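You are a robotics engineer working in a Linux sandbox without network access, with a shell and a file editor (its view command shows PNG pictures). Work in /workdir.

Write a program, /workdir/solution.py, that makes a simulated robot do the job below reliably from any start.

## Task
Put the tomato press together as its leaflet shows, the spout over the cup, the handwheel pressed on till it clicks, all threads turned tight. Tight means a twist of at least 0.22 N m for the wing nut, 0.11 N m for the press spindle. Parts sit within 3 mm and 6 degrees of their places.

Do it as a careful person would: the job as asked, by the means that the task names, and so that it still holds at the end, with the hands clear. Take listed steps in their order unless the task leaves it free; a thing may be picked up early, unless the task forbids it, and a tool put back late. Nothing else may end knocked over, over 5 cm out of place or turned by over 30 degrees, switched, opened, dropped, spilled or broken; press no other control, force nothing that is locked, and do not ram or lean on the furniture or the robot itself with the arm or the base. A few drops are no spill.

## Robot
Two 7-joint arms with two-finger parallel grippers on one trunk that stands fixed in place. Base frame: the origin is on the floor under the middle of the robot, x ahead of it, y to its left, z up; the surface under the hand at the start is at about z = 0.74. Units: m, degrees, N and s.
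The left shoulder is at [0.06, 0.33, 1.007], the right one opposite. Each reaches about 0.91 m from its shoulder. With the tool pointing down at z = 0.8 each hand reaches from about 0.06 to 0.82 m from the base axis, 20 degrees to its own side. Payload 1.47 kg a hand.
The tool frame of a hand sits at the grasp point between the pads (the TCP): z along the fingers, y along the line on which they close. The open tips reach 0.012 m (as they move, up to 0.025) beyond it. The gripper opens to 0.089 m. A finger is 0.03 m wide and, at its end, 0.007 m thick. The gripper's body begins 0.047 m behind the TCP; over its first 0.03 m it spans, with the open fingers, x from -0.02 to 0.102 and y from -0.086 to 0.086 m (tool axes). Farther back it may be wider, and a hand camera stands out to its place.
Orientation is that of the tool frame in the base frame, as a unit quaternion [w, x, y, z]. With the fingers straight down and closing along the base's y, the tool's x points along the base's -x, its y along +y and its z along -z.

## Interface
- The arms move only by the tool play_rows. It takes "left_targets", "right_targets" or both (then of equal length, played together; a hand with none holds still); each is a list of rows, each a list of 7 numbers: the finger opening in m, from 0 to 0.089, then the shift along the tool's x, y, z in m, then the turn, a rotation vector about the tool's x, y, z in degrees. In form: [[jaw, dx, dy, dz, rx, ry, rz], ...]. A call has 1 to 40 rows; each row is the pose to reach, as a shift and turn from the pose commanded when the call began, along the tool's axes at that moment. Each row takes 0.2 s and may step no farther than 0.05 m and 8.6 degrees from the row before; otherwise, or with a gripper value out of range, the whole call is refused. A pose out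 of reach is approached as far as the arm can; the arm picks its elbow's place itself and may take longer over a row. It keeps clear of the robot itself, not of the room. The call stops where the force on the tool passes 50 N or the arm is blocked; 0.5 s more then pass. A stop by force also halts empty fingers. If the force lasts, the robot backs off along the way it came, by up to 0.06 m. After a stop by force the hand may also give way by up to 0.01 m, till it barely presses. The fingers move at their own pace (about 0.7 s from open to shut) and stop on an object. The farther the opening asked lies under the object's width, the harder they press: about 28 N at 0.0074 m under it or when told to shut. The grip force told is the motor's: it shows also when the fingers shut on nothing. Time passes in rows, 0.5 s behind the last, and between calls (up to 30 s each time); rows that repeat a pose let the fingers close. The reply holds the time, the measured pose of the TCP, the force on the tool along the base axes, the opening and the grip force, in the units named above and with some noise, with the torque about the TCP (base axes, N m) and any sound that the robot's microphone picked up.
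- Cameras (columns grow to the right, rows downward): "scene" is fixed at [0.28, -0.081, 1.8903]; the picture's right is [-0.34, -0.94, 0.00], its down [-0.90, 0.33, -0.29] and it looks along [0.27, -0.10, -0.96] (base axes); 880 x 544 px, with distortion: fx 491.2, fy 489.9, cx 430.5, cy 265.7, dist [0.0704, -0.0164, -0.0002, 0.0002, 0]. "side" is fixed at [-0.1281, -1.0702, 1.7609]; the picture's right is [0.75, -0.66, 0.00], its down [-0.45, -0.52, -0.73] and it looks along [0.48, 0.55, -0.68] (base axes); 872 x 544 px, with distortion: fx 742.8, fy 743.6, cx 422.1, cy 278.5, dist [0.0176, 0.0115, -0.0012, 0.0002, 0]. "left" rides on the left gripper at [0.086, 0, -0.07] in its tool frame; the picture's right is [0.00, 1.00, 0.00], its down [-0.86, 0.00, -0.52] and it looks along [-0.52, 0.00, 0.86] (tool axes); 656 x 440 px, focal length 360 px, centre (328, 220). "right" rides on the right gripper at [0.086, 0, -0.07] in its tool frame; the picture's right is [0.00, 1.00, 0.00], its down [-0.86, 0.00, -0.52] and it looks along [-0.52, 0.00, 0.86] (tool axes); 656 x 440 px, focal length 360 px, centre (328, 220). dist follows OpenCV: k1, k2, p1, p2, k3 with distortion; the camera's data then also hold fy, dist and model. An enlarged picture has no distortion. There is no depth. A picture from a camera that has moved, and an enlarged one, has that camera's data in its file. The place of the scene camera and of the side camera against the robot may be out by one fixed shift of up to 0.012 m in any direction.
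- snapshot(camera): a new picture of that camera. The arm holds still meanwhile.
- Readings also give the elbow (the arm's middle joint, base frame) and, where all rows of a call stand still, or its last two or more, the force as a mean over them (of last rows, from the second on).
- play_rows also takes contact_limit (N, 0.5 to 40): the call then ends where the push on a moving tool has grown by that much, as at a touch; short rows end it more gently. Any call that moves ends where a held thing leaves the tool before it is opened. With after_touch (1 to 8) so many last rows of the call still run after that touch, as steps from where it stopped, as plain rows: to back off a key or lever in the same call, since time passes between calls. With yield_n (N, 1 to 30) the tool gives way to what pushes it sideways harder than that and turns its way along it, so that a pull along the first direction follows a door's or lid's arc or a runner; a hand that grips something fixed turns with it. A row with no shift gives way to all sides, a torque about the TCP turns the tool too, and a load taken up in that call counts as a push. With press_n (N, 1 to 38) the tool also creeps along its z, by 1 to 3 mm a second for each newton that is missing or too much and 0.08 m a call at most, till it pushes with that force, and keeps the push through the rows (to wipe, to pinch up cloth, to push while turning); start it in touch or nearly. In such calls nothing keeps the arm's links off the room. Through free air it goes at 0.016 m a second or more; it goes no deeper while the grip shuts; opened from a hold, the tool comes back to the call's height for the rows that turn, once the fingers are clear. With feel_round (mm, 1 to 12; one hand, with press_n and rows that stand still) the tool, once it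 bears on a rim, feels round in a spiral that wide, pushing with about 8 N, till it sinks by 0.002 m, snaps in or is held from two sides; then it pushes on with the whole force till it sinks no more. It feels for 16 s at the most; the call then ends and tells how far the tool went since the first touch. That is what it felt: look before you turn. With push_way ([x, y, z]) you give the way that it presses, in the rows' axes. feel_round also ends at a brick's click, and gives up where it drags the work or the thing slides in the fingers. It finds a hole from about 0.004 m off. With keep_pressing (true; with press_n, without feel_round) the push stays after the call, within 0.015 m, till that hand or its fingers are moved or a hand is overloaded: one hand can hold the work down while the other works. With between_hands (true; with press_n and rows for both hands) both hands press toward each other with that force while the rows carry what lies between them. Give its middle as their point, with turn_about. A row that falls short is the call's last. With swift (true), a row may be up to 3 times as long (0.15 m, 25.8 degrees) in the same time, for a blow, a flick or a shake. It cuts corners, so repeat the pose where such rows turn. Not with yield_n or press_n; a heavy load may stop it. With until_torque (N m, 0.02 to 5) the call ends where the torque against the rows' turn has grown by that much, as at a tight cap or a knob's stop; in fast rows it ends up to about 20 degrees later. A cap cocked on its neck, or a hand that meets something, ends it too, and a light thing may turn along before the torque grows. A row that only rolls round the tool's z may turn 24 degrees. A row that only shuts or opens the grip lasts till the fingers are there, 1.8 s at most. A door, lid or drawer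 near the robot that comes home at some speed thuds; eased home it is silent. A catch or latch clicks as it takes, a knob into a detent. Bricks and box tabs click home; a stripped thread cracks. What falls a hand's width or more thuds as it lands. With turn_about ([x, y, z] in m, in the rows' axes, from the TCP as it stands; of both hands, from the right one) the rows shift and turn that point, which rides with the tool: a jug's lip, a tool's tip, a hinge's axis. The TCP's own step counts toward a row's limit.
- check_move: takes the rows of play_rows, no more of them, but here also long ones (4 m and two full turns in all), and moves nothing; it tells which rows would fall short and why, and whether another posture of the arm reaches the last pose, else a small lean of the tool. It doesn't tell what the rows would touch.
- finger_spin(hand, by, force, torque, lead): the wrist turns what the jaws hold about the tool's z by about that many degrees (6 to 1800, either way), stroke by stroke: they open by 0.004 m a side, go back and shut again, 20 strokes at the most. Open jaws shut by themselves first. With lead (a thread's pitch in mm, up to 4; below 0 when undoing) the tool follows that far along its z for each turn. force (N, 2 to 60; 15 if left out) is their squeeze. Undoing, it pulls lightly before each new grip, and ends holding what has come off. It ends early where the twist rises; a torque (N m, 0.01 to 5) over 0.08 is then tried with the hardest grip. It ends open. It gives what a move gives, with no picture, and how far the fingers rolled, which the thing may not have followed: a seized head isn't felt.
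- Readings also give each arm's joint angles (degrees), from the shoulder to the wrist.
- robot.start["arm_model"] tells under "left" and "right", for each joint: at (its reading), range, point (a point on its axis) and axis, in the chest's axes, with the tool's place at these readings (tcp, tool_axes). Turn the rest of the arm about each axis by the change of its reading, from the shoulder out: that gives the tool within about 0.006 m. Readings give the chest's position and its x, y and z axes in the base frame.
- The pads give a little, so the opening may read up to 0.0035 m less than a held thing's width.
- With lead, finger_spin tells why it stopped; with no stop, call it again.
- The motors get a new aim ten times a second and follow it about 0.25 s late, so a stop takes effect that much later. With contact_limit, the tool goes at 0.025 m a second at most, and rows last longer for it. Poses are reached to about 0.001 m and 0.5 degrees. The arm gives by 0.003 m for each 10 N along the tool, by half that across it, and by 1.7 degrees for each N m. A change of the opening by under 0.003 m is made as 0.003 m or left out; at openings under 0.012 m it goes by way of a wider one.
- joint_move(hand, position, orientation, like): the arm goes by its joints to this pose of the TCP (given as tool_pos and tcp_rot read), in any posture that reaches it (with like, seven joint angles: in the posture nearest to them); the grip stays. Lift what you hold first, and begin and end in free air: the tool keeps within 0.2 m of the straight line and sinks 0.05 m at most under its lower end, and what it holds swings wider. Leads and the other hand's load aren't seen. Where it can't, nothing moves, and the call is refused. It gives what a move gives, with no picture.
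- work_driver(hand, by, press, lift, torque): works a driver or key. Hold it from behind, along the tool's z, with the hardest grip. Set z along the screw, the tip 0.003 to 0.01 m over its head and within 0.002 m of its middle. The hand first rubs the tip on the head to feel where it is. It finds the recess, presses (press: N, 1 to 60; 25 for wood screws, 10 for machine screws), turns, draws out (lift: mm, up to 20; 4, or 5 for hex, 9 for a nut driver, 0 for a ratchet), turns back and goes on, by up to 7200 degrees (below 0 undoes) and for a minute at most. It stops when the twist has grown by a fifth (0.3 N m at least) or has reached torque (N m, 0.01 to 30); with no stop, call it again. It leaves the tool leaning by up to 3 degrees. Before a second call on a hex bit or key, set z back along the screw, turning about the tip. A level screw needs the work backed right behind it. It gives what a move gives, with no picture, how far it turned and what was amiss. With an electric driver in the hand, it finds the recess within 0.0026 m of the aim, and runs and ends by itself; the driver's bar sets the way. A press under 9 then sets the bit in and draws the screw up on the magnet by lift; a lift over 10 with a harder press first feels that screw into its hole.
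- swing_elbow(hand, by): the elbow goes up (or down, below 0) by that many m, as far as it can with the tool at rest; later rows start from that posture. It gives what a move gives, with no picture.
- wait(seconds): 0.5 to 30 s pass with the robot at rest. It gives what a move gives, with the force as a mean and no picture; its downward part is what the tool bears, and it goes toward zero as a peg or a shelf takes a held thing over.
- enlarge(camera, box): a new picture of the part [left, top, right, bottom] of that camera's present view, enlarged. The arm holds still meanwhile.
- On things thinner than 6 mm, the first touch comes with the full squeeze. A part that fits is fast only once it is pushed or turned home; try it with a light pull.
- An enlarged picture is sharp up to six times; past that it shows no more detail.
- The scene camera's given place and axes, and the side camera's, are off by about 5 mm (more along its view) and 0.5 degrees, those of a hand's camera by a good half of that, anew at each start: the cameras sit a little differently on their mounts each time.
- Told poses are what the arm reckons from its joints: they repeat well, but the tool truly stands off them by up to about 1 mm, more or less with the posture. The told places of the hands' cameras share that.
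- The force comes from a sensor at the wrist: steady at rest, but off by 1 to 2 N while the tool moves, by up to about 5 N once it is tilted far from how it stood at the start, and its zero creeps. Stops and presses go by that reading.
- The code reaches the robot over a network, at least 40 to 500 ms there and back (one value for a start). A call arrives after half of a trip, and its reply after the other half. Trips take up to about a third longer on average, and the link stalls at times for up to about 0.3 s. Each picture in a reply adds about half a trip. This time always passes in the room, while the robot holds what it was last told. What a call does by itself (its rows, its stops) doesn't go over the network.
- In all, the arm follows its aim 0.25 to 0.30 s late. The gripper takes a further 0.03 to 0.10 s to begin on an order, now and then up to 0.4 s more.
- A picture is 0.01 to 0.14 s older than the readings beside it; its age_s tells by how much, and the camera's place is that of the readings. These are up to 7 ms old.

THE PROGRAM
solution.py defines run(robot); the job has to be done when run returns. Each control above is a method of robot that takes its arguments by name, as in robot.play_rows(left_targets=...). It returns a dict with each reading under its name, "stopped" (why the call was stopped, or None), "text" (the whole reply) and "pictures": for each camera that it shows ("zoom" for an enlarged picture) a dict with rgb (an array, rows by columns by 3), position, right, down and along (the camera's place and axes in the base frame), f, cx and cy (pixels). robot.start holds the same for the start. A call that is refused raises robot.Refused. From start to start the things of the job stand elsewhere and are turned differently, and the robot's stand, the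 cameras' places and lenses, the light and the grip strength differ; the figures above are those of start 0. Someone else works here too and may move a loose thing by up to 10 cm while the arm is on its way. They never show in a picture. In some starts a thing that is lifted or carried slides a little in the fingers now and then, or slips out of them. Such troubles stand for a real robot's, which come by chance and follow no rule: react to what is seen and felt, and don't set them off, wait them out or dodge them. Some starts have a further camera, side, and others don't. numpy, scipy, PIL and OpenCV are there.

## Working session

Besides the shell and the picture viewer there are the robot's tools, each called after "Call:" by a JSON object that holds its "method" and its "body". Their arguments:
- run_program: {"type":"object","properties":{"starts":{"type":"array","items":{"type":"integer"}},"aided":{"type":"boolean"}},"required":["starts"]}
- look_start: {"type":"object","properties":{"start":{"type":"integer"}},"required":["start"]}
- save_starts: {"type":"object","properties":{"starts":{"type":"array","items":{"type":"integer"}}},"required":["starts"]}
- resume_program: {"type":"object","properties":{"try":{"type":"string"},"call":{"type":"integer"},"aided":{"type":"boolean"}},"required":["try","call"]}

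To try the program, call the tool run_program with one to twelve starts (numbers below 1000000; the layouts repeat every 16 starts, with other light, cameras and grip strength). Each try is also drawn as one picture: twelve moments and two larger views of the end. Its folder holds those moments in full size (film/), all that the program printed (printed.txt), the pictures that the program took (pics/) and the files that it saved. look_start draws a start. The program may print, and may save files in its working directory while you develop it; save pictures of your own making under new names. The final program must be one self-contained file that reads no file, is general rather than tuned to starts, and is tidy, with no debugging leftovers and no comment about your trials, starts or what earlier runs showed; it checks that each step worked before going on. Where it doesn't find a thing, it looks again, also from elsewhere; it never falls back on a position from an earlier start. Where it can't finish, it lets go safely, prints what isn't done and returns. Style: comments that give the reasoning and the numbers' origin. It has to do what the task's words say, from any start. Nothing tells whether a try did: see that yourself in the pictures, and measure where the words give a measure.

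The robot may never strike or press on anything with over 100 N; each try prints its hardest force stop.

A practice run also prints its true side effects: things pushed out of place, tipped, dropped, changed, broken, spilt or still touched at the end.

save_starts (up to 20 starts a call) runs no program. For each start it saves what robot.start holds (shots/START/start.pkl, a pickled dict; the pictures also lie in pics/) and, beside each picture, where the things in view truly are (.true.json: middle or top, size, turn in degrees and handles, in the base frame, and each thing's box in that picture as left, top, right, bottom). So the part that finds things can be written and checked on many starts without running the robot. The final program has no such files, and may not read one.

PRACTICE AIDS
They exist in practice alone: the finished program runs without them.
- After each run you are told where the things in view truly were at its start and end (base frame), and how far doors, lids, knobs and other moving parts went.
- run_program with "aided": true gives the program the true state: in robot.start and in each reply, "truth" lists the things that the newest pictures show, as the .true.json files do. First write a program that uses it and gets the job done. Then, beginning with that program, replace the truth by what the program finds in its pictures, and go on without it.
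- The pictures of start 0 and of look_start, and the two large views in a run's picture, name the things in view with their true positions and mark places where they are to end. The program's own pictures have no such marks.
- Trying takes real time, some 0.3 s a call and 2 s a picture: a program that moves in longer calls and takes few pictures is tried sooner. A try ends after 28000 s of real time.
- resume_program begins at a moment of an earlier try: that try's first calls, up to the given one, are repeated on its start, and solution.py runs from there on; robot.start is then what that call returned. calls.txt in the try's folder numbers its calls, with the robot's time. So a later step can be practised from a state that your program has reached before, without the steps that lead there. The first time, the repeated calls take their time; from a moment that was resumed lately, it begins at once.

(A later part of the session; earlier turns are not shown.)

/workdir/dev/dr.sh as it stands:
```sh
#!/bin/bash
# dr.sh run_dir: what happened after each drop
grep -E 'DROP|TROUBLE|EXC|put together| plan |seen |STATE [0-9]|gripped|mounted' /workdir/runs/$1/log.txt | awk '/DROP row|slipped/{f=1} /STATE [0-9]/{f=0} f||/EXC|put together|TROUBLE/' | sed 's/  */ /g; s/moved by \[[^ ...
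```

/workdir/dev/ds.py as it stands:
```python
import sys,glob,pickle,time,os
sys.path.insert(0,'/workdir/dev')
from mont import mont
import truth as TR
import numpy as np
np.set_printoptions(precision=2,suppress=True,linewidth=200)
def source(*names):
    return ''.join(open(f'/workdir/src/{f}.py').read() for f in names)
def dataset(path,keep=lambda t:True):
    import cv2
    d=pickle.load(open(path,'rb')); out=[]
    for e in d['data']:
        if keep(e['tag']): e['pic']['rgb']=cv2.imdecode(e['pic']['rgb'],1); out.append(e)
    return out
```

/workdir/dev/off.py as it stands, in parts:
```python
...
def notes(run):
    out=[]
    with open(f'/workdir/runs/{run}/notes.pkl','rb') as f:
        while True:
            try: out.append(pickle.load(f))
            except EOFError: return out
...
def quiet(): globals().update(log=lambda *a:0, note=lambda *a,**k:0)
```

```bash
cd /workdir; cat src/a_math.py src/c_vision.py; cat dev/x10.py; cat dev/build.sh dev/final.sh; cat src/0_head.py
```

```text
import contextlib
import functools
import itertools
from dataclasses import dataclass, field

import cv2
import numpy as np
from scipy.spatial.transform import Rotation

# ---------------------------------------------------------------------------------------------
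# Poses. All lengths are in mm and all angles in degrees. The frame is the robot's base frame
# raised to the table's nominal height, so z is the height over the table. A pose is a 4x4 matrix.
# ---------------------------------------------------------------------------------------------
TABLE_Z = 740.0
UP = np.array([0.0, 0.0, 1.0])


def from_metres(point):
    return np.asarray(point, float) * 1000 - TABLE_Z * UP


def pose(position=(0, 0, 0), turn=(0, 0, 0)):
    """A pose from a position and a rotation vector or matrix."""
    result = np.eye(4)
    result[:3, 3] = position
    result[:3, :3] = turn if np.ndim(turn) == 2 else Rotation.from_rotvec(turn, degrees=True).as_matrix()
    return result


def upright(x=0.0, y=0.0, z=0.0, yaw=0.0):
    return pose((x, y, z), (0, 0, yaw))


def inv(frame):
    return np.linalg.inv(frame)


def apply(frame, points):
    return np.asarray(points, float) @ frame[:3, :3].T + frame[:3, 3]


def placed_balls(frame, balls):
    """Balls are rows of x, y, z and radius."""
    return np.hstack([apply(frame, balls[:, :3]), balls[:, 3:]])


def shifted(frame, shift):
    return pose(shift) @ frame


def raised(frame, height):
    return shifted(frame, height * UP)


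def turn_vector(matrix):
    return Rotation.from_matrix(matrix[:3, :3]).as_rotvec(degrees=True)


def norm(vectors):
    return np.linalg.norm(vectors, axis=-1)


def unit(vectors):
    return vectors / (norm(vectors)[..., None] + 1e-12)


def heading(vector):
    return np.degrees(np.arctan2(vector[1], vector[0]))


def direction(angle):
    return np.array([np.cos(np.radians(angle)), np.sin(np.radians(angle)), 0.0])


def wrap(angle):
    return (angle + 180) % 360 - 180


def yaw_of(frame):
    return heading(frame[:3, 0])


def lean_of(frame):
    return np.degrees(np.arccos(np.clip(frame[2, 2], -1, 1)))


def tool_turn(yaw, tilt=0.0):
    """Fingers down with the camera on the side `yaw`, then tipped toward that side by `tilt`."""
    return upright(yaw=yaw) @ pose(turn=(0, -tilt, 0)) @ pose(turn=(180, 0, 0))


# ---------------------------------------------------------------------------------------------
# Vision. Bare metal mirrors the table, so colour blobs do not outline the parts; their rims do.
# A part is a list of edge samples. It is found by correlating these with the edge directions in
# pictures rectified to each rim's height, and measured by pulling the samples onto the edges.
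# ---------------------------------------------------------------------------------------------
CAMERA_MOUNT = pose((86.4, 0, -69.8), (0, -31.13, 0)) @ upright(yaw=90)


def sample(image, pixels):
    flat = pixels.reshape(-1, 2).astype(np.float32)
    rows = np.pad(flat, ((0, -len(flat) % 1024), (0, 0))).reshape(-1, 1024, 2)  # remap limits the map's sides
    values = cv2.remap(image, rows, None, cv2.INTER_LINEAR).reshape(-1, image.shape[2])
    return values[:len(flat)].reshape(pixels.shape[:-1] + (-1,))


def edges_seen_from(eye, edges, frame):
    """Points and tangents of the samples that face the eye; those of round sides move out to the outline."""
    points = apply(frame, edges[:, :3])
    tangents, *faces = (edges[:, k:k + 3] @ frame[:3, :3].T for k in (3, 6, 9))
    toward = unit(eye - points)
    # What is seen within 10 or 15 degrees of edge-on would crowd many samples onto a few pixels.
    facing = np.maximum(*((face * toward).sum(1) - 0.17 * norm(face) for face in faces)) >= 0
    facing &= abs((tangents * toward).sum(1)) < 0.966
    return (points + edges[:, 12:] * unit(np.cross(tangents, toward)))[facing], tangents[facing]


class View:
    """One picture of a hand's camera."""

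    def __init__(self, picture, hand):
        self.hand, self.opening = hand, hand.opening
        axes = Rotation.from_matrix(np.array([picture['right'], picture['down'], picture['along']]).T)
        # The picture's axes are told more finely than the tool's, but its place is told in a frame up to
        # 1 mm off that of the tool readings, so it is taken from those. The arm is at rest.
        tool = pose(hand.told[:3, 3], axes.as_matrix() @ CAMERA_MOUNT[:3, :3].T)
        self.told = tool @ CAMERA_MOUNT
        self.off = from_metres(picture['position']) - self.told[:3, 3]  #DBG
        self.focal = picture['f']
        self.rgb = picture['rgb']
        self.centre = np.array([picture['cx'], picture['cy']]) - 0.5
        self.size = np.array(self.rgb.shape[1::-1])

    @property
    @functools.lru_cache(8)
    def colour(self):
        """Logarithms make contrast independent of the light. Channels: brightness, red over green and
        blue over green; the last two count double, as grey steel and wood differ mostly in hue."""
        logs = np.log(cv2.GaussianBlur(self.rgb.astype(np.float32), (0, 0), 0.7) + 12)
        return logs @ np.array([[0.3, 0.5, 0.2], [2, -2, 0], [0, -2, 2]], np.float32).T

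    @property
    def camera(self):
        return self.hand.to_world @ self.told @ self.hand.mount_error

    def project(self, points):
        local = apply(inv(self.camera), points)
        return local[..., :2] / np.maximum(local[..., 2:], 1) * self.focal + self.centre

    def shows(self, points, margin=3):
        """Which points lie inside the picture and are not behind a finger."""
        pixels = self.project(points)
        inside = ((pixels > margin) & (pixels < self.size - 1 - margin)).all(-1)
        to_tool = CAMERA_MOUNT @ inv(self.hand.to_world @ self.told)
        eye, ends = apply(to_tool, self.camera[:3, 3]), apply(to_tool, points)
        tip = tip_length(self.opening)
        # The camera looks between the fingers. A ray is cut if it meets a finger or a knuckle in one of
        # these planes beside the gap: (distance from the pad, start of the finger behind its tip).
        for beside, behind in ((0, -2), (4, -2), (8, -2), (14, 18), (24, 40), (34, 50), (45, 62)):
            aside = ends[..., 1] - eye[1]
            share = (self.opening / 2 + beside - np.sign(aside) * eye[1]) / np.maximum(abs(aside), 1e-6)
            hit = eye + share[..., None] * (ends - eye)
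            inside &= ~((share < 0.99) & (abs(hit[..., 0]) < 18) & (hit[..., 2] < tip - behind))
        return inside

    def edge_points(self, edges, frame):
        """Points and tangents of the samples that this picture would show of a part at `frame`."""
        points, tangents = edges_seen_from(self.camera[:3, 3], edges, frame)
        shown = self.shows(points)
        return points[shown], tangents[shown]

    def nearest_edges(self, points, tangents, reach):
        """For each sample the pixel of the best edge within `reach` mm, its normal and a weight of 0 to 1."""
        pixels = self.project(points)
        along = unit(self.project(points + 0.1 * tangents) - pixels)
        normals = along[:, ::-1] * (1, -1)
        scale = self.focal / np.maximum(norm(points - self.camera[:3, 3]), 30)
        span = max(reach * np.median(scale), 1.5)
        offsets = np.arange(-np.ceil(2 * span) - 2, np.ceil(2 * span) + 3) / 2
        line = pixels[:, None] + offsets[:, None] * normals[:, None]
        before, after = (sample(self.colour, line + side * along[:, None]) for side in (-1.2, 1.2))
        profile = (before + after + sample(self.colour, line)) / 3
        strength = norm(profile[:, 2:] - profile[:, :-2])
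        offsets = offsets[1:-1]
        left, middle, right = strength[:, :-2], strength[:, 1:-1], strength[:, 2:]
        clear = np.maximum(middle - norm(after - before)[:, 2:-2] / 2.4, 0)  # crossing edges do not count
        weights = clear ** 2 / (clear ** 2 + 0.03 ** 2)                      # 0.03 per pixel: well over the grain
        merit = (middle >= np.maximum(left, right)) * weights * clear ** 0.3 * np.exp(-(offsets[1:-1] / span) ** 2)
        best = np.arange(len(points)), merit.argmax(1)
        vertex = 0.25 * (left - right)[best] / np.minimum((left + right - 2 * middle)[best], -1e-9)
        found = pixels + (offsets[1:-1][best[1]] + np.clip(vertex, -0.25, 0.25))[:, None] * normals
        return found, normals / scale[:, None], weights[best] * (merit[best] > 0)


def fit(views, edges, frame_for, spread, reaches=(2.0, 1.2, 0.7, 0.5, 0.4)):
    """Pull a model onto the pictures' edges.

    `frame_for(x)` gives the part's pose for the unknowns x, which start at zero and are expected
    within `spread`. Returns the pose and the share of the visible samples that lie on an edge."""
    x, spread, share = np.zeros(len(spread)), np.asarray(spread, float), 0.0
    for reach in reaches:
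        matches, frame = [], frame_for(x)
        for view in views:
            points, tangents = view.edge_points(edges, frame)
            if len(points):
                matches.append((view, apply(inv(frame), points), *view.nearest_edges(points, tangents, reach)))
        if sum(len(match[1]) for match in matches) < 15:
            return frame, 0.0

        def misses(unknowns):
            moved = frame_for(unknowns)
            return np.concatenate([((view.project(apply(moved, local)) - found) * normals).sum(1)
                                   for view, local, found, normals, _ in matches])

        weights, miss = np.concatenate([match[4] for match in matches]), misses(x)
        slopes = np.stack([(misses(x + 0.01 * step) - miss) / 0.01 for step in np.eye(len(x))], 1)
        change = np.zeros(len(x))
        for _ in range(4):
            # Neighbouring samples share their errors, so each counts as a measurement good to 1 mm only.
            trust = weights / (1 + ((miss + slopes @ change) / (0.4 * reach)) ** 2) ** 2
            change = np.linalg.solve(slopes.T * trust @ slopes + np.diag(spread ** -2),
                                     -slopes.T * trust @ miss - x / spread ** 2)
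        x = x + change
        share = np.mean(weights * (abs(miss + slopes @ change) < max(0.5, reach)))
    return frame_for(x), share


class Sweep:
    """Edge directions over a window of the table, pooled from several views, for any height.

    An edge is sharp only at its true height, where all the views agree on it. Directions are kept
    as complex numbers of twice their angle, so grain and wood streaks cancel round a closed rim."""

    def __init__(self, views, middle, half, cell):
        self.cell, self.planes, self.sources = cell, {}, []
        self.corner = np.asarray(middle[:2]) - half
        self.shape = tuple((2 * np.broadcast_to(half, 2) / cell).astype(int))
        for view in views:
            shrink = min(1.0, 1.3 * view.camera[2, 3] / view.focal / cell)
            image = cv2.resize(view.colour, None, fx=shrink, fy=shrink, interpolation=cv2.INTER_AREA)
            lens = np.array([[view.focal, 0, view.centre[0] + 0.5], [0, view.focal, view.centre[1] + 0.5], [0, 0, 1]])
            lens = np.array([[shrink, 0, -0.5], [0, shrink, -0.5], [0, 0, 1]]) @ lens
            pixels = np.stack(np.meshgrid(*map(np.arange, image.shape[1::-1]), [1]), -1)[:, :, 0]
            rays = pixels[::2, ::2] @ np.linalg.inv(lens).T
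            # Steep views count most: in flat ones the parts hide their own rims and each other.
            steep = (unit(rays) @ view.camera[2, :3]) ** 4
            weight = view.shows(apply(view.camera, 300 * rays)) * (steep + 0.02)
            weight = cv2.resize(weight, image.shape[1::-1], interpolation=cv2.INTER_NEAREST)
            self.sources.append((np.dstack([image, weight.astype(np.float32)]), lens @ inv(view.camera)[:3]))

    def plane(self, z):
        if z not in self.planes:
            total, count = np.zeros(self.shape, np.complex64), np.zeros(self.shape, np.float32)
            to_table = np.array([[0, self.cell, self.corner[0]], [self.cell, 0, self.corner[1]], [0, 0, z], [0, 0, 1]])
            for image, projection in self.sources:
                flat = cv2.warpPerspective(image, projection @ to_table, self.shape[::-1], flags=cv2.WARP_INVERSE_MAP + 1)
                shown = cv2.erode(flat[..., 3], np.ones((5, 5)))
                left, top, width, height = cv2.boundingRect((shown > 0).astype(np.uint8))
                if width:
                    box = np.s_[top:top + height, left:left + width]
                    dx, dy = (cv2.Sobel(flat[box], -1, *order, scale=1 / 8)[..., :3] for order in ((0, 1), (1, 0)))
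                    doubled = ((dx + 1j * dy) ** 2).sum(-1)
                    total[box] += shown[box] * doubled / (abs(doubled) + 0.04 ** 2)
                    count[box] += shown[box]
            mean = 127 * total / (count + 0.02)
            self.planes[z] = np.round([mean.real, mean.imag]).astype(np.int8)
        return self.planes[z]

    def scores(self, edges, frame):
        """For each cell, how well the part fits when shifted from `frame` to there: -1 to 1."""
        points, tangents = edges_seen_from(1e4 * UP, edges, frame)
        weights = -(tangents[:, 0] - 1j * tangents[:, 1]) ** 2
        heights = np.round(points[:, 2] / 3) * 3
        total = np.zeros(self.shape, np.float32)
        rows, columns = self.shape
        for (i, j), z, weight in zip(np.round(points[:, :2] / self.cell).astype(int), heights, weights):
            if abs(i) < rows and abs(j) < columns:
                real, imaginary = self.plane(z)[:, max(i, 0):rows + min(i, 0), max(j, 0):columns + min(j, 0)]
                total[max(-i, 0):rows + min(-i, 0), max(-j, 0):columns + min(-j, 0)] += cv2.addWeighted(
                    real, weight.real, imaginary, -weight.imag, 0, dtype=cv2.CV_32F)
        return total / float(127 * abs(weights).sum())

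    def peaks(self, edges, frames, count, apart):
        """The best (score, pose) pairs over all the window and all of `frames`, at least `apart` mm apart."""
        best, which, found = np.full(self.shape, -1, np.float32), np.zeros(self.shape, int), []
        for index, frame in enumerate(frames):
            scores = self.scores(edges, frame)
            which[scores > best] = index
            np.maximum(best, scores, out=best)
        for _ in range(count):
            i, j = np.unravel_index(best.argmax(), best.shape)
            place = (*(self.corner + self.cell * np.array([i, j])), 0)
            found.append((best[i, j], shifted(frames[which[i, j]], place)))
            cv2.circle(best, (int(j), int(i)), int(apart / self.cell), -1, -1)
        return found


# drop stress: chosen parts are dropped on their first carry; threads are only started
def drop_on_way(hand, travel, row):
    play = hand.play; count = [0]
    def dropping(rows, **o):
        rows = list(rows)
        if count[0] + len(rows) <= row: count[0] += len(rows); return play(rows, **o)
        k = row - count[0]; rows = (rows + rows[-1:] * 3)[:k + 3]
        t = [[(hand.jaws if i < k else min(OPEN, hand.opening + 8)) / 1000, *np.divide(r[:3], 1000), *r[3:]] for i, r in enumerate(rows)]
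        hand.jaws = t[-1][0] * 1000
        hand.read(hand.robot.play_rows(**{f'{hand.side}_targets': np.array(t).tolist()}))
        raise Trouble(f'DROP row {row} at {hand.pose[:3, 3].round()}')
    hand.play = dropping
    try: travel(); hand.rest(30)
    finally: del hand.play
def experiment(job, robot, st):
    start = int(os.getcwd().split('start')[-1]); rng = np.random.default_rng(start)
    drops = set(DROPS(start, rng)); log('DROPS', sorted(drops))
    carry = job.carry
    def carrying(hand, part, goal):
        if _I[0] in drops and not job.in_hand[0].aside:
            drops.discard(_I[0]); tool = goal @ inv(job.held)
            n = len(hand.route(tool, job.obstacles(part)))
            drop_on_way(hand, lambda: hand.travel(tool, job.obstacles(part)), int(rng.integers(1, max(2, int(0.8 * n)))))
        return carry(hand, part, goal)
    job.carry = carrying
    if st and not isinstance(st['step'], int): drops.discard(_I[0]); job.recover()
    for i in range(_I[0], min(15, LAST + 1)):
        save(job, i); job.persist(job.mount, STEPS[i])
    log('put together')
def DROPS(start, rng):
    return [10, 11, 12, 13, 14] + ([] if start % 3 == 0 else [6, 7 + start % 2] if start % 3 == 1 else [0, 5, 6, 7])
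#!/bin/bash
# usage: build.sh [resume_state|-] [last_step] [experiment file]
cd /workdir; R=${1:--}; [ "$R" = - ] && R=None || R="'/workdir/runs/$R'"
{ cat src/[a-h]_*.py; echo "RESUME = $R; LAST = ${2:-99}"; cat dev/harness.py; [ -n "$3" ] && cat $3; } > solution.py; python3 -c "import solution"
#!/bin/bash
# builds the final, self-contained solution.py
cd /workdir; cat src/0_head.py src/[a-h]_*.py | grep -v '#DBG' | cat -s > /tmp/final_raw.py
python3 - <<'PY'
import re
s=open('/tmp/final_raw.py').read()
# two blank lines before top-level definitions and banners
s=re.sub(r'\n\n+(?=(def |class |@|# -{20}.*\n# [A-Z]))', '\n\n\n', s)
s=re.sub(r'(\n    [^\n]*\n)\n(?=[A-Z#])', r'\1\n\n', s) if False else s
open('/workdir/solution.py','w').write(s.rstrip()+'\n')
PY
python3 -c "import solution"; python3 -m pyflakes solution.py 2>/dev/null; wc -l solution.py
"""Put the tomato press together as its leaflet shows, with two arms and their hand cameras.

The base of the press is found first. It serves as the frame for everything else, and as the target
on which each hand's camera is calibrated. An overview then finds the loose parts.
Each step measures its part from close by, plans a hand and a grip, checks the part in the fingers,
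lowers it by feel and looks whether it sits. Threads are tightened by the measured torque and the
handwheel is pressed till it is heard to snap. After any trouble the hands are freed, the base
and the part are looked for again and the step is repeated.
"""
```

```bash
cd /workdir; dev/dr.sh 033_start96 | tail -50; grep -n 'skim' -A2 runs/033_start96/log.txt | cut -c1-160 | head -40
```

```text
[586] !! DROP row 16 at [ -3 -42 270]
Trouble: DROP row 16 at [ -3 -42 270].
[610] seen washer share 0.36  lean 24.1 foot [-30.4 -41.8 13.4]
[634] seen washer share 0.40  lean 23.8 foot [15.9 76 11 ]
[644] seen washer share 0.38  lean 24.4 foot [12.3 54.7 8.9]
[654] seen washer share 0.40  lean 0.5 foot [-74.5 -11.5 21 ]
[664] seen washer share 0.39  lean 26.4 foot [-105.4 -36.2 30.2]
[674] seen washer share 0.37  lean 25.7 foot [33.8 57.9 21.8]
[738] seen washer share 0.84  lean 0.0 foot [-202.7 -190.5 -0 ]
[748] seen washer share 0.97  lean 0.0 foot [-130 -365.9 30.8]
[758] seen washer share 0.96  lean 0.0 foot [-202.8 -190.7 -0 ]
[758] plan washer right cost 2.0 tilt 0/0 lean 0
[768] !! the part slipped out of the right hand
[792] seen washer share 0.96  lean 0.0 foot [-202.7 -194.1 -0 ]
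[792] plan washer right cost 2.0 tilt 0/0 lean 0
[802] gripped 16.8 (want 25)
[802] !! the jaws closed to 17 mm on the washer
[829] seen washer share 0.97  lean 0.0 foot [-202.3 -197.3 -0 ]
[829] plan washer right cost 2.1 tilt 0/0 lean 0
[840] !! the part slipped out of the right hand
[864] seen washer share 0.96  lean 0.0 foot [-198 -194.7 -0 ]
[864] plan washer right cost 2.0 tilt 0/0 lean 0
[874] !! the part slipped out of the right hand
[874] EXC 5 tries have failed
518:[767]   skim at [-0.8 -0.2 -2.1] F [0.1 0.4 0.4]
519-[768] stopped in row 2 (right hand): the held thing left the tool; the commanded pose  of 2 at [-196. -194.   27.]
520-[768] TROUBLE the part slipped out of the right hand
--
535:[801]   skim at [-0.4  0.1 -2. ] F [ 0.1 -0.1  0.2]
536-[802]   gripped 16.8 (want 25) miss [-0.4 -0.   1.5] force [-2.1 -0.3  7.8]
537-[802] TROUBLE the jaws closed to 17 mm on the washer
--
553:[839]   skim at [ 0.5  0.1 -1.8] F [-0.2  0.1  0.7]
554-[840] stopped in row 1 (right hand): the held thing left the tool; the commanded pose  of 2 at [-196. -203.   27.]
555-[840] TROUBLE the part slipped out of the right hand
--
572:[873]   skim at [ 0.   0.2 -1.9] F [-0.2  0.6  0.6]
573-[874] stopped in row 2 (right hand): the held thing left the tool; the commanded pose  of 2 at [-192. -199.   27.]
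574-[874] TROUBLE the part slipped out of the right hand
```

```bash
cd /workdir; for s in 97 101 109; do echo == $s; grep -n -B3 'fell short' runs/033_start$s/log.txt | cut -c1-200 | head -24; done; cat dev/harness.py
```

```text
== 97
613-Trouble: DROP row 7 at [ -46. -297.  270.].
614-[836]   travel right [-416. -577.  359.] lack 0 miss [ 0.4 -1.  -0.2] slack 243 elbow 536/537 armroom 526 q [-32 -35 -12 126  -7  89   7]
615-[838]   travel left [-97. -32. 371.] lack 0 miss [11.1 49.7 24. ] slack 24 elbow 456/496 armroom 385 q [176 -50 -91  50 -59 110 -68]
616:[838] TROUBLE the left arm fell short of its goal
617-[838] STATE t838 call 838 t 1706/1699 cpu 101 real 1362 MB 323
618:Trouble: the left arm fell short of its goal.
--
668-Trouble: the jaws closed to 13 mm on the washer.
669-[948]   travel right [-416. -577.  359.] lack 0 miss [ 0.7 -0.4 -0.5] slack 243 elbow 537/537 armroom 524 q [-35 -35 -11 126  -6  89   7]
670-[950]   travel left [-97. -32. 371.] lack 0 miss [ 9.7 47.2 23.4] slack 24 elbow 459/496 armroom 386 q [176 -49 -93  50 -57 109 -69]
671:[950] TROUBLE the left arm fell short of its goal
672-[950] STATE t950 call 950 t 1931/1924 cpu 107 real 1500 MB 323
673:Trouble: the left arm fell short of its goal.
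== 101
484-Trouble: DROP row 7 at [   2. -238.  353.].
485-[654]   travel right [-419. -577.  360.] lack 0 miss [ 0.1  0.  -0.6] slack 243 elbow 523/537 armroom 533 q [-12 -40 -25 125 -16  92  18]
486-[656]   travel left [-97. -32. 371.] lack 0 miss [ 8.2 44.7 23.9] slack 24 elbow 461/496 armroom 387 q [175 -48 -94  51 -56 108 -69]
487:[656] TROUBLE the left arm fell short of its goal
488-[656] STATE t656 call 656 t 1395/1388 cpu 93 real 1099 MB 332
489:Trouble: the left arm fell short of its goal.
--
643-Trouble: DROP row 4 at [ -89. -313.  273.].
644-[882]   travel right [-419. -577.  360.] lack 0 miss [ 0.7 -0.4  0. ] slack 243 elbow 539/537 armroom 517 q [-48 -34  -2 126  -1  89   0]
645-[884]   travel left [-97. -32. 371.] lack 0 miss [10.1 50.  24.1] slack 24 elbow 459/496 armroom 387 q [175 -49 -93  50 -57 109 -69]
646:[884] TROUBLE the left arm fell short of its goal
647-[884] STATE t884 call 884 t 1872/1866 cpu 113 real 1446 MB 332
648:Trouble: the left arm fell short of its goal.
--
728-Trouble: the jaws closed to 17 mm on the washer.
729-[1037]   travel right [-419. -577.  360.] lack 0 miss [-0.1  0.8  0.4] slack 243 elbow 537/537 armroom 520 q [-42 -35  -5 126  -3  89   4]
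730-[1039]   travel left [-97. -32. 371.] lack 0 miss [ 8.3 45.6 23.1] slack 24 elbow 460/496 armroom 387 q [175 -48 -93  51 -57 108 -69]
731:[1039] TROUBLE the left arm fell short of its goal
732-[1039] STATE t1039 call 1039 t 2176/2168 cpu 122 real 1650 MB 332
733:Trouble: the left arm fell short of its goal.
== 109
393-Trouble: DROP row 8 at [  -9. -223.  354.].
394-[552]   travel right [-423. -574.  361.] lack 0 miss [ 0.6 -0.2  0.3] slack 243 elbow 533/537 armroom 533 q [-25 -36 -17 125 -10  90  12]
395-[554]   travel left [-97. -32. 371.] lack 0 miss [11.6 50.8 24.2] slack 24 elbow 458/496 armroom 386 q [175 -49 -92  50 -57 109 -68]
396:[554] TROUBLE the left arm fell short of its goal
397-[554] STATE t554 call 554 t 1106/1099 cpu 70 real 896 MB 325
398:Trouble: the left arm fell short of its goal.
--
547-Trouble: the jaws closed to 17 mm on the washer.
548-[779]   travel right [-423. -574.  361.] lack 0 miss [ 0.2 -0.6 -0.6] slack 243 elbow 539/537 armroom 517 q [-50 -34   0 126   0  88  -1]
549-[781]   travel left [-97. -32. 371.] lack 0 miss [ 9.9 45.5 24.9] slack 24 elbow 456/496 armroom 385 q [176 -50 -91  50 -59 110 -68]
550:[781] TROUBLE the left arm fell short of its goal
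551-[781] STATE t781 call 781 t 1591/1584 cpu 88 real 1251 MB 325
552:Trouble: the left arm fell short of its goal.
import resource, pickle, sys, os, time, traceback
np.set_printoptions(precision=2, suppress=True, linewidth=200)
_T0 = time.time(); _N = [0]; _SH = [0]
def log(*a): print(f'[{_N[0]}]', *[round(float(x), 2) if isinstance(x, (float, np.floating)) else x for x in a], flush=True)
def shot(view, kind, frame, tag):
    im = np.ascontiguousarray(view.rgb[..., ::-1]).copy()
    for x, y in view.project(view.edge_points(kind.edges_at(frame), frame)[0]): cv2.circle(im, (int(round(x)), int(round(y))), 1, (0, 255, 0), -1)
    cv2.imwrite(f's{_N[0]:04d}_{kind.name.replace(" ", "")}_{tag}.jpg', im)
def note(tag, **kw):
    with open('notes.pkl', 'ab') as f: pickle.dump(dict(tag=tag, call=_N[0], **kw), f)
def meddle(job, move, part, tool): return tool
_view_init = View.__init__
def _noted(s, picture, hand):
    _view_init(s, picture, hand)
    if 'robot' in hand.__dict__ and isinstance(hand.robot, Proxy): note('view', side=hand.side, told=hand.told, opening=hand.opening, to_world=hand.to_world, mount_error=hand.mount_error, table_colour=hand.table_colour, truth=hand.robot.last.get('truth'))
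View.__init__ = _noted
class Proxy:
    def __init__(s, robot): s._r = robot; s.start = dict(robot.start); s.Refused = robot.Refused
    def __getattr__(s, name):
        f = getattr(s._r, name)
        def call(**kw):
            r = f(**kw); _N[0] += 1; s.last = r
            if r.get('heard'): log('HEARD', r['heard'])
            if r.get('truth'): s.truth = r['truth']
            return r
        return call
KINDS = {k.name: k for k in (BASE, LEAFLET, RACK, *LOOSE_KINDS)}
_I = [0]
def save(job, i, extra=None):
    if isinstance(i, int): _I[0] = i
    m = job.in_hand and (job.hands.index(job.in_hand[0].hand), job.parts.index(job.in_hand[1]), job.in_hand[0].grip.__dict__, job.in_hand[0].start, job.in_hand[0].goal, job.in_hand[0].drag)
    st = dict(call=_N[0], step=i, parts=[(p.kind.name, p.pose, p.mounted) for p in job.parts], held=job.held, gripped=job.gripped, extra=extra, index=_I[0], move=m,
              hands=[{k: getattr(h, k) for k in ('to_world', 'mount_error', 'table_colour', 'jaws', 'load', 'focal', 'size')} for h in job.hands])
    pickle.dump(st, open(f'state_{i}.pkl', 'wb')); log(f'STATE {i} call {_N[0]} t {job.hands[0].reply["t"]:.0f}/{job.hands[1].reply["t"]:.0f} cpu {time.process_time():.0f} real {time.time() - _T0:.0f} MB {resource.getrusage(resource.RUSAGE_SELF).ru_maxrss // 1024}')
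def restore(robot, path):
    st = pickle.load(open(path, 'rb')); _N[0] = st['call']
    robot.start['pictures'] = {s: dict(f=360, rgb=np.zeros((440, 656, 3))) for s in ('left', 'right')}
    job = Job(robot); job.parts = [Part(KINDS[n], p, m) for n, p, m in st['parts']]; job.held = st["held"]; job.gripped = st.get("gripped", job.held)
    for h, d in zip(job.hands, st['hands']): h.__dict__.update(d)
    m = st.get('move'); _I[0] = st.get('index', 0)
    if m: job.in_hand = Move(0, job.hands[m[0]], Grip(**{"skims": False, **m[2]}), *m[3:]), job.parts[m[1]]
    return job, st
real_run = run
def run(robot):
    sys.stdout = open('log.txt', 'w'); robot = Proxy(robot); job = None
    try:
        if not RESUME and 'experiment' not in globals(): real_run(robot)
        else:
            if RESUME: job, st = restore(robot, RESUME)
            else: job, st = Job(robot), None; job.get_bearings()
            if 'experiment' in globals(): experiment(job, robot, st)
            else:
                if not isinstance(st['step'], int): job.recover()
                for i in range(st.get('index', st['step']), min(LAST + 1, len(STEPS))):
                    save(job, i); job.do(STEPS[i])
                save(job, i + 1)
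                if i == 15: job.withdraw()
    except Exception as e:
        log('EXC', traceback.format_exc() if not isinstance(e, Trouble) else e)
        if job: save(job, 'end')
    log('END real', time.time() - _T0, 'cpu', time.process_time())
    sys.stdout.close(); sys.stdout = sys.__stdout__
```

```bash
cd /workdir; grep -E 'travel left|unwind' runs/033_start97/log.txt | sed 's/lack.*elbow/elbow/' | cut -c1-150 | sed -n '8,200p' | tail -45
```

```text
[345]   travel left [-35. -35. 194.] elbow 430/433 armroom 189 q [ 38  47 -14  55  10  79 -18]
[352]   travel left [ -5.  21. 250.] elbow 461/461 armroom 241 q [ 28  39  -5  59   3  77 -72]
[356]   travel left [-20.  -8. 250.] elbow 454/461 armroom 246 q [ 43  42 -26  58  18  79  63]
[360]   travel left [-420.  546.  359.] elbow 494/537 armroom 482 q [ 10 -48 -36 124 -26  97  31]
[435]   travel left [-97. -32. 371.] elbow 488/496 armroom 378 q [  55   34  -38   53   20   94 -104]
[438]   travel left [-55.   7. 378.] elbow 504/521 armroom 371 q [ 66  31 -57  68  29  80 -15]
[441]   unwind [ 66.  31. -57.  68.  29.  80. -15.]
[443]   travel left [-44.  63. 371.] elbow 493/496 armroom 361 q [ 30  30 -11  53   6  92  92]
[447]   travel left [-420.  546.  359.] elbow 511/537 armroom 481 q [ -1 -43 -31 125 -21  94  24]
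[458]   unwind [-32.  47.  62.  40. -43. 108. -87.]
[574]   travel left [-97. -32. 371.] elbow 494/496 armroom 378 q [ 44  30 -18  54   9  92 -99]
[577]   travel left [-55.   7. 378.] elbow 515/521 armroom 369 q [ 55  25 -37  69  17  76  -9]
[580]   travel left [-44.  63. 371.] elbow 482/496 armroom 362 q [ 50  37 -50  53  29  96  83]
[583]   unwind [ 50.  37. -50.  53.  29.  96.  83.]
[585]   travel left [-420.  546.  359.] elbow 537/537 armroom 481 q [-38 -35  -9 126  -5  88   5]
[607]   unwind [-10.  44.  50.  39. -33. 106. -90.]
[644]   travel left [ 13. -18. 233.] elbow 467/469 armroom 208 q [ 16  38  20  69 -15  60 -89]
[647]   travel left [ 68.   0. 216.] elbow 410/413 armroom 181 q [24 51  3 48 -2 66  1]
[650]   travel left [ 42.  75. 272.] elbow 480/481 armroom 246 q [ 28  34 -13  67  10  65  91]
[655]   travel left [87. 82. 67.] elbow 341/340 armroom 66 q [  6  66  18  46   4  64 -78]
[670]   travel left [ 58. 138. 214.] elbow 435/438 armroom 203 q [  7  46  16  55 -12  76 -92]
[673]   travel left [ 80. 161. 217.] elbow 445/446 armroom 206 q [12 43  0 59  0 68  0]
[676]   travel left [ 70. 192. 214.] elbow 435/438 armroom 216 q [ 19  46 -16  55  12  76  93]
[681]   travel left [ 86. 164.  63.] elbow 362/363 armroom 106 q [  2  62  15  52  -3  66 -78]
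[695]   travel left [  0.   3. 266.] elbow 431/432 armroom 243 q [ 16  47  17  45  -4  85 -62]
[705]   travel left [-47.  -2. 389.] elbow 509/510 armroom 375 q [ 18  26  18  61  -9  79 -64]
[709]   travel left [-26.  39. 389.] elbow 510/510 armroom 373 q [26 25 -2 62  1 78 67]
[713]   travel left [-420.  546.  359.] elbow 518/537 armroom 481 q [ -7 -41 -28 125 -18  92  21]
[725]   unwind [-42.  21.  58.  78. -18.  91. -91.]
[748]   travel left [-97. -32. 371.] elbow 496/496 armroom 377 q [ 40  30 -11  54   5  91 -97]
[751]   travel left [-55.   7. 378.] elbow 519/521 armroom 370 q [ 48  23 -27  69  12  76  -6]
[754]   travel left [-44.  63. 371.] elbow 488/496 armroom 361 q [ 46  34 -41  54  23  93  85]
[758]   travel left [-421.  545.  359.] elbow 471/537 armroom 482 q [ 20 -54 -39 123 -31 102  38]
[838]   travel left [-97. -32. 371.] elbow 456/496 armroom 385 q [176 -50 -91  50 -59 110 -68]
[844]   unwind [176. -50. -91.  49. -59. 110. -68.]
[846]   travel left [-97. -32. 371.] elbow 494/496 armroom 378 q [ 22  31  22  54 -12  92 -90]
[849]   travel left [-55.   7. 378.] elbow 522/521 armroom 367 q [23 21  8 70 -3 74  2]
[852]   travel left [-45.  63. 371.] elbow 495/496 armroom 361 q [27 30 -6 54  4 92 93]
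[856]   travel left [-421.  545.  359.] elbow 519/537 armroom 480 q [ -6 -41 -28 125 -18  93  21]
[892]   unwind [-49.  24.  63.  77. -21.  91. -89.]
[911]   travel left [-97. -32. 371.] elbow 495/496 armroom 378 q [ 40  30 -10  54   5  92 -97]
[914]   travel left [-55.   7. 378.] elbow 519/521 armroom 368 q [ 48  23 -26  69  12  75  -6]
[917]   travel left [-45.  63. 371.] elbow 488/496 armroom 361 q [ 46  34 -41  54  23  94  85]
[921]   travel left [-421.  545.  359.] elbow 472/537 armroom 482 q [ 20 -54 -39 123 -32 102  38]
[950]   travel left [-97. -32. 371.] elbow 459/496 armroom 386 q [176 -49 -93  50 -57 109 -69]
```

```bash
cd /workdir; for s in 98 100 103; do echo == $s; dev/dr.sh 033_start$s | grep -v '^Trouble' | tail -32; done
```

```text
== 98
[623] gripped 21.6 (want 22)
[643] mounted plate share 0.73 off [0.1 0.1 1.1] yaw 0.0
[668] !! DROP row 14 at [ -57 -125 287]
[692] seen pad share 0.97  lean 180.0 foot [ -97.8 -111.6 0 ]
[702] seen pad share 0.96  lean 180.0 foot [ -97.8 -111 0 ]
[702] plan pad right cost 10.7 tilt 55/35 lean 90
[712] gripped 25.5 (want 26)
[732] seen pad share 0.76  lean 92.3 foot [-234.8 -2.3 0.1]
[732] plan pad right cost 4.7 tilt 42/50 lean 0
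[744] gripped 25.5 (want 26)
[765] mounted pad share 0.79 off [ 0.5 -0.2 3.6] yaw 0.0
[774] mounted pad share 0.78 off [ 0.5 -0.2 3.1] yaw 0.0
[774] !! the pad is not seen in its place
[796] mounted pad share 0.79 off [ 0.7 -0.1 3.3] yaw 0.0
[802] mounted pad share 0.77 off [ 0.7 -0.1 3.4] yaw 0.0
[811] seen pad share 0.79  lean 0.2 foot [ 0.3 -0.1 166.2]
[811] plan pad right cost 0.4 tilt 0/0 lean 0
[819] gripped 26.0 (want 26)
[844] !! the pad stops 2 mm over its seat
[873] mounted pad share 0.79 off [ 0.6 -0.2 3.3] yaw 0.0
[879] mounted pad share 0.77 off [ 0.5 -0.3 3.1] yaw 0.0
[888] seen pad share 0.83  lean 0.1 foot [ 0.2 -0.3 166.3]
[888] plan pad right cost 0.4 tilt 0/0 lean 0
[900] gripped 26.0 (want 26)
[902] !! the part slipped out of the right hand
[924] mounted pad share 0.79 off [0.8 1.3 3.4] yaw 0.0
[930] mounted pad share 0.78 off [1 1.3 3.3] yaw 0.0
[939] seen pad share 0.79  lean 0.3 foot [ 1.1 1.2 166.3]
[939] plan pad right cost 0.5 tilt 0/0 lean 0
[951] gripped 26.0 (want 26)
[976] !! the pad stops 2 mm over its seat
[976] EXC 5 tries have failed
== 100
[190] !! the left arm fell short of its goal
[298] !! the tray has slid too far in the fingers to be carried
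[490] !! DROP row 12 at [ -4 -31 286]
[514] seen pad share 0.22  lean 2.0 foot [ -5.1 -31.9 -2.5]
[590] seen pad share 0.98  lean 0.7 foot [-450.1 85.1 -6.3]
[600] seen pad share 0.93  lean 1.3 foot [-449.7 84.4 -6.4]
[600] !! neither hand finds a way to take the pad
[626] seen pad share 0.96  lean 0.7 foot [-450.1 83.9 -6.7]
[626] !! neither hand finds a way to take the pad
[652] seen pad share 0.96  lean 1.0 foot [-449.6 84.2 -7 ]
[652] !! neither hand finds a way to take the pad
[678] seen pad share 0.97  lean 1.6 foot [-449.4 84 -6.2]
[678] !! neither hand finds a way to take the pad
[678] EXC 5 tries have failed
== 103
[391] !! DROP row 13 at [ 69 -245 285]
[419] seen pad share 0.08  lean 0.0 foot [ 71.4 -246.7 0 ]
[444] seen pad share 0.83  lean 175.3 foot [ 206.6 -335.2 9.8]
[444] !! neither hand finds a way to take the pad
[452] !! the left arm fell short of its goal
[480] seen pad share 0.78  lean 175.1 foot [ 209 -335.7 9.9]
[480] !! neither hand finds a way to take the pad
[510] seen pad share 0.73  lean 175.6 foot [ 214.6 -335.2 9.7]
[510] !! neither hand finds a way to take the pad
[510] EXC 5 tries have failed
```

```bash
cd /workdir; grep -nE 'mounted|down ->|set down|rub|DROP|slid|slipp' runs/033_start98/log.txt | grep -v 'start ' | cut -c1-150 | head -70; ls runs/033_start98 | grep -v jpg | head -40
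```

```text
49:[99] DROPS [0, 5, 6, 7, 10, 11, 12, 13, 14]
76:[126]   held slide -0.2 width 54.3 F [ 0.1 -0.2 -0.4]
78:[127] TROUBLE DROP row 4 at [-158.    2.  207.]
80:Trouble: DROP row 4 at [-158.    2.  207.].
118:[192]   held slide -0.3 width 55.2 F [-0.1  0.1 -0.4]
121:[193] TROUBLE the part slipped out of the right hand
123:Trouble: the part slipped out of the right hand.
167:[242]   held slide -0.0 width 53.5 F [-0.7  0.9 -1.9]
175:[246]   held slide -0.3 width 53.5 F [ 0.2 -1.7 -0.5]
176:[250]   set down at 0.3
201:[277]   held slide -0.1 width 54.0 F [-0.2  0.   0. ]
209:[280]   held slide -0.0 width 54.0 F [-0.3 -0.1 -0.2]
210:[284]   down -> [0.2 0.6 0.2] entry 4.0 F [ 0.4 -0.3  0.8] stopped in row 10 (right hand): the force on the tool changed by as mu
213:[293]  mounted cup share 0.95 off [0.4 0.3 0.8] yaw 0.0
231:[323]   held slide -0.1 width 56.8 F [-0.5 -0.5  0.4]
239:[326]   held slide -1.0 width 56.3 F [-0.2 -0.1  0.3]
240:[330]   down -> [ 0.7 -0.1  7.2] entry 14.0 F [0.1 0.3 1. ] None
243:[339]  mounted sieve share 0.89 off [ 0.7 -0.1  1. ] yaw 0.0
273:[389]   held slide 0.0 width 28.0 F [ 0.3 -0.2 -1.9]
281:[392]   held slide 0.1 width 28.0 F [ 0.1 -0.4 -1.9]
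282:[398]   down -> [ 0.3 -0.3  8.1] entry 133.7 F [-0.5  0.3  0.5] stopped in row 4 (right hand): the force on the tool changed by as muc
289:[400]   held slide 2.2 width 28.0 F [-0.3  0.2 -1.5]
290:[401]   rub 1.0 -> [ 0.1 -0.4  2.1] F [-0.4 -0.3 -0.3] aim [-0. -0.] None
291:[402]   down -> [-0.   1.4  1.6] entry 133.7 F [ 0.  -0.1  0.6] stopped in row 4 (right hand): the force on the tool changed by as muc
294:[411]  mounted pan share 0.66 off [1. 1. 1.] yaw 0.1
324:[444]   held slide -0.2 width 4.8 F [-0.2  0.2  0.1]
332:[448]   held slide -0.3 width 4.8 F [-0.2 -0.1  0.3]
333:[452]   down -> [-0.3 -0.  -0.2] entry 4.0 F [ 0.1 -0.2  0.7] stopped in row 10 (right hand): the force on the tool changed by as mu
336:[461]  mounted tray share 0.74 off [ 0.2 -0.1  0.7] yaw 0.0
352:[484]   held slide 0.9 width 4.8 F [ 0.2 -0.2 -1.2]
354:[485] TROUBLE the part slipped out of the right hand
356:Trouble: the part slipped out of the right hand.
382:[533]   held slide 0.8 width 4.8 F [-0.1  0.  -0.9]
390:[536]   held slide 0.6 width 4.8 F [ 0.1  0.2 -1. ]
391:[540]   down -> [0.7 0.8 0.5] entry 13.0 F [ 0.  -0.3 -0.3] stopped in row 17 (right hand): the force on the tool changed by as mu
394:[549]  mounted basket share 0.77 off [0.7 1.3 0.7] yaw 0.0
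420:[573]   held slide -0.8 width 21.6 F [ 0.3  0.3 -2.7]
421:[574] TROUBLE DROP row 13 at [  1.   1. 281.]
423:Trouble: DROP row 13 at [  1.   1. 281.].
431:[596]  mounted plate share 0.50 off [-0.5  0.4  3.6] yaw 0.0
434:[602]  mounted plate share 0.46 off [-0.4  0.5  3.4] yaw 0.0
459:[626]   held slide 0.6 width 21.6 F [ 0.3 -0.1 -2.7]
467:[629]   held slide 0.7 width 21.6 F [ 0.4  0.  -2.5]
468:[634]   down -> [0.2 0.1 1. ] entry 71.0 F [ 0.2 -0.1  1.5] stopped in row 17 (right hand): the force on the tool changed by as mu
471:[643]  mounted plate share 0.73 off [0.1 0.1 1.1] yaw 0.0
487:[667]   held slide -0.1 width 25.5 F [ 0.1 -0.1 -0.2]
489:[668] TROUBLE DROP row 14 at [ -57. -125.  287.]
491:Trouble: DROP row 14 at [ -57. -125.  287.].
525:[715]   held slide -0.6 width 25.5 F [-1.   2.2 -0.9]
533:[719]   held slide 0.2 width 25.5 F [-0.4  0.7 -0.8]
534:[721]   set down at 6.0
559:[747]   held slide -0.2 width 25.5 F [-0.8  1.1 -1.3]
567:[751]   held slide -0.0 width 25.5 F [-1.1  2.2  2.1]
568:[755]   down -> [-0.2  0.4  1.8] entry 7.0 F [-1.1  0.   1. ] stopped in row 12 (right hand): the force on the tool changed by as mu
571:[765]  mounted pad share 0.79 off [ 0.5 -0.2  3.6] yaw 0.0
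575:[774]  mounted pad share 0.78 off [ 0.5 -0.2  3.1] yaw 0.0
586:[796]  mounted pad share 0.79 off [ 0.7 -0.1  3.3] yaw 0.0
589:[802]  mounted pad share 0.77 off [ 0.7 -0.1  3.4] yaw 0.0
605:[822]   held slide 0.6 width 26.0 F [0.  0.  0.1]
613:[825]   held slide 0.6 width 26.0 F [0.  0.3 0.1]
614:[829]   down -> [0.2 0.5 2.6] entry 7.0 F [ 0.4 -0.2  1. ] stopped in row 12 (right hand): the force on the tool changed by as mu
621:[831]   held slide 0.8 width 26.0 F [-0.2 -0.1  0.7]
622:[832]   rub 1.0 -> [0.6 0.  2.3] F [0.6 0.4 5.6] aim [0.1 0. ] None
623:[833]   down -> [0.6 0.  2.3] entry 7.0 F [-0.2  0.   1.2] stopped in row 6 (right hand): the force on the tool changed by as muc
624:[834]   rub 1.0 -> [-0.2  0.5  2.3] F [ 0.8 -0.1  5.1] aim [0.2 0. ] None
625:[835]   down -> [-0.4 -0.3  2.5] entry 7.0 F [0.5 0.  1.1] stopped in row 6 (right hand): the force on the tool changed by as muc
626:[836]   rub 1.6 -> [ 0.9 -0.5  2.3] F [ 1.1 -0.2  5.9] aim [0.3 0. ] None
627:[837]   down -> [ 0.7 -0.2  2.4] entry 7.0 F [-0.2 -0.3  1.3] stopped in row 6 (right hand): the force on the tool changed by as muc
628:[838]   rub 1.6 -> [0.9 0.8 2.4] F [ 0.5 -0.3  6. ] aim [ 0.4 -0. ] None
629:[839]   down -> [-0.6  0.2  2.3] entry 7.0 F [ 0.7 -0.2  1.1] stopped in row 6 (right hand): the force on the tool changed by as muc
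calls.txt
film
film.png
log.txt
notes.pkl
pics
printed.txt
solution.py
state_0.pkl
state_1.pkl
state_2.pkl
state_3.pkl
state_4.pkl
state_5.pkl
state_6.pkl
state_end.pkl
state_t127.pkl
state_t193.pkl
state_t343.pkl
state_t485.pkl
state_t574.pkl
state_t668.pkl
state_t774.pkl
state_t844.pkl
state_t902.pkl
state_t976.pkl
```

```bash
cd /workdir; cat dev/off.py; ls runs/033_start100/*pad* runs/033_start103/*pad*
```

```text
"""Offline access to a run's pictures as Views."""
import sys; sys.path.insert(0,'/workdir/dev')
from ds import *
import json, resource
exec(source('a_math','b_arm','c_vision','d_parts','e_plan','f_hand','g_find','h_job'))
RESUME=None; LAST=99
exec(open('/workdir/dev/harness.py').read())
shot=lambda *a:0
class R:
    start=pickle.load(open('/workdir/shots/0/start.pkl','rb')); Refused=RuntimeError
def load_state(run, n): return restore(R, f'/workdir/runs/{run}/state_{n}.pkl')
def pic(run, n):
    f=sorted(glob.glob(f'/workdir/runs/{run}/pics/{n:03d}_*.png'))[0]
    p=json.load(open(f[:-3]+'json')); p['rgb']=cv2.imread(f)[...,::-1].copy(); return p
def view_of(run, n, hand, opening=89.):
    p=pic(run,n)
    ax=np.array([p['right'],p['down'],p['along']]).T
    hand.told=pose(from_metres(p['position']),Rotation.from_matrix(ax).as_matrix())@inv(CAMERA_MOUNT); hand.opening=opening
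    return View(p,hand)
def mem(tag): print(tag,'peak MB',resource.getrusage(resource.RUSAGE_SELF).ru_maxrss//1024,'cpu %.0f'%time.process_time(),flush=True)
def pic_numbers(run):
    """call number -> picture file number"""
    calls=[int(l.split()[0]) for l in open(f'/workdir/runs/{run}/calls.txt') if l.split()[-1] in('enlarge','snapshot')]
    nums=sorted(int(os.path.basename(f).split('_')[0]) for f in glob.glob(f'/workdir/runs/{run}/pics/*.png'))
    nums=[n for n in nums if n]
    return dict(zip(calls[len(calls)-len(nums):],nums))
def survey_views(run, job):
    m=pic_numbers(run); c=sorted(m); quart=[x for x in c if x<95 and (x+1 in m or x-1 in m)]
    return [view_of(run,m[x],job.hands[i>=16]) for i,x in enumerate(quart[:32])]
def notes(run):
    out=[]
    with open(f'/workdir/runs/{run}/notes.pkl','rb') as f:
        while True:
            try: out.append(pickle.load(f))
            except EOFError: return out
class FakeHand: pass
def noted_view(run, n, m):
    h=FakeHand(); h.__dict__.update({k:n[k] for k in('side','told','opening','to_world','mount_error','table_colour')})
    return View(pic(run,m[n['call']]),h)
def held_cases(runs):
    for run in runs:
        m=pic_numbers(run); up=0; v=None
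        for n in notes(run):
            if n['tag']=='view': v=n
            if n['tag']=='meddle': up=n['up']
            if n['tag']=='held': yield run,n,up,(lambda v=v,m=m,run=run: noted_view(run,v,m))
RUNS24=[f'024_start{s}' for s in (49,50,52,53,54,57,58,60,61,63)]
def overlay(view, edges, frames, label='', gamma=0.7):
    im=(255*(view.rgb[...,::-1]/255.)**gamma).astype(np.uint8).copy()
    for frame,col in zip(frames,((0,255,0),(0,0,255),(255,255,0))):
        for x,y in view.project(view.edge_points(edges,frame)[0]): cv2.circle(im,(int(round(x)),int(round(y))),1,col,-1)
    cv2.putText(im,label,(4,16),0,0.55,(255,255,0),1); return im
def grid(ims,cols,w=500):
    ims=[cv2.resize(i,(w,int(w*0.67)),interpolation=cv2.INTER_AREA) for i in ims]; ims+=[0*ims[0]]*(-len(ims)%cols)
    cv2.imwrite('/workdir/pics/m.png',np.vstack([np.hstack(ims[i:i+cols]) for i in range(0,len(ims),cols)]))
def quiet(): globals().update(log=lambda *a:0, note=lambda *a,**k:0)
runs/033_start100/s0474_pad_look.jpg
runs/033_start100/s0478_pad_low.jpg
runs/033_start100/s0489_pad_held.jpg
runs/033_start100/s0514_pad_look.jpg
runs/033_start100/s0590_pad_look.jpg
runs/033_start100/s0600_pad_look.jpg
runs/033_start100/s0626_pad_look.jpg
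runs/033_start100/s0652_pad_look.jpg
runs/033_start100/s0678_pad_look.jpg
runs/033_start103/s0375_pad_look.jpg
runs/033_start103/s0379_pad_low.jpg
runs/033_start103/s0390_pad_held.jpg
runs/033_start103/s0419_pad_look.jpg
runs/033_start103/s0444_pad_look.jpg
runs/033_start103/s0480_pad_look.jpg
runs/033_start103/s0510_pad_look.jpg
```

```bash
cd /workdir; for k in pad plate basket tray pan; do echo $k; grep -h "mounted $k" runs/03[03]_*/log.txt | sed 's/.*off \[//; s/\].*//' | awk '{printf "%s ", $3}'; echo; done; cd dev; cat > t20.py <<'E'
from off import *; quiet()
run=sys.argv[1]; names=sys.argv[2].split(',')
last=None
for n in notes(run):
    if n['tag']=='view' and n.get('truth'):
        t=n['truth']
        s=[]
        for th in t:
            if any(k in th['name'] for k in names): s.append((th['name'][:14], {k:v for k,v in th.items() if k not in('name','box','size','handles','boxes')}))
        s=str(s)
        if s!=last and s!='[]' and int(sys.argv[3])<=n['call']<=int(sys.argv[4]): print(n['call'], s[:400])
        last=s
E
python3 t20.py 033_start98 pad,plate 755 780
```

```text
pad
0. 0. 0. 0. 0. 0. 0. 0. 0. 0.9 0.4 0.5 1.9 0.4 0.9 3.6 3.1 3.3 3.4 3.3 3.1 3.4 3.3 0.9 
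plate
0. 0. 0. 0. 0. 0. 0. 0. 0. 0. 0.2 0.6 0.3 0.9 0.7 1.4 -0. -0. 3.6 3.4 1.1 0.3 
basket
0. 0. 0. 0. 0. 0. 0. 0. 0. 0. 0.1 0.3 0.2 0.4 0.4 0.5 -0.2 0. 0.7 0.4 
tray
0. 0. 0. 0. 0. 0. 0. 0. 0. 0. 2.7 2.2 0.2 0.3 1.9 0.4 0.2 -0.5 -0.1 0.7 -0.1 
pan
0. 0. 0. 0. 0. 0. 0. 0. 0. 0. 0.2 0.9 0.5 0.3 0.4 0.5 0.3 0.2 1. 0.4 
761 [('pressing plate', {'centre': [0.62, -0.235, 0.869], 'yaw': -43.0, 'tilt': 0, 'foot_top_z': [0.828, 0.911]}), ('thrust pad', {'centre': [0.62, -0.235, 0.92], 'yaw': -109.0, 'tilt': 180, 'foot_top_z': [0.911, 0.929]})]
```

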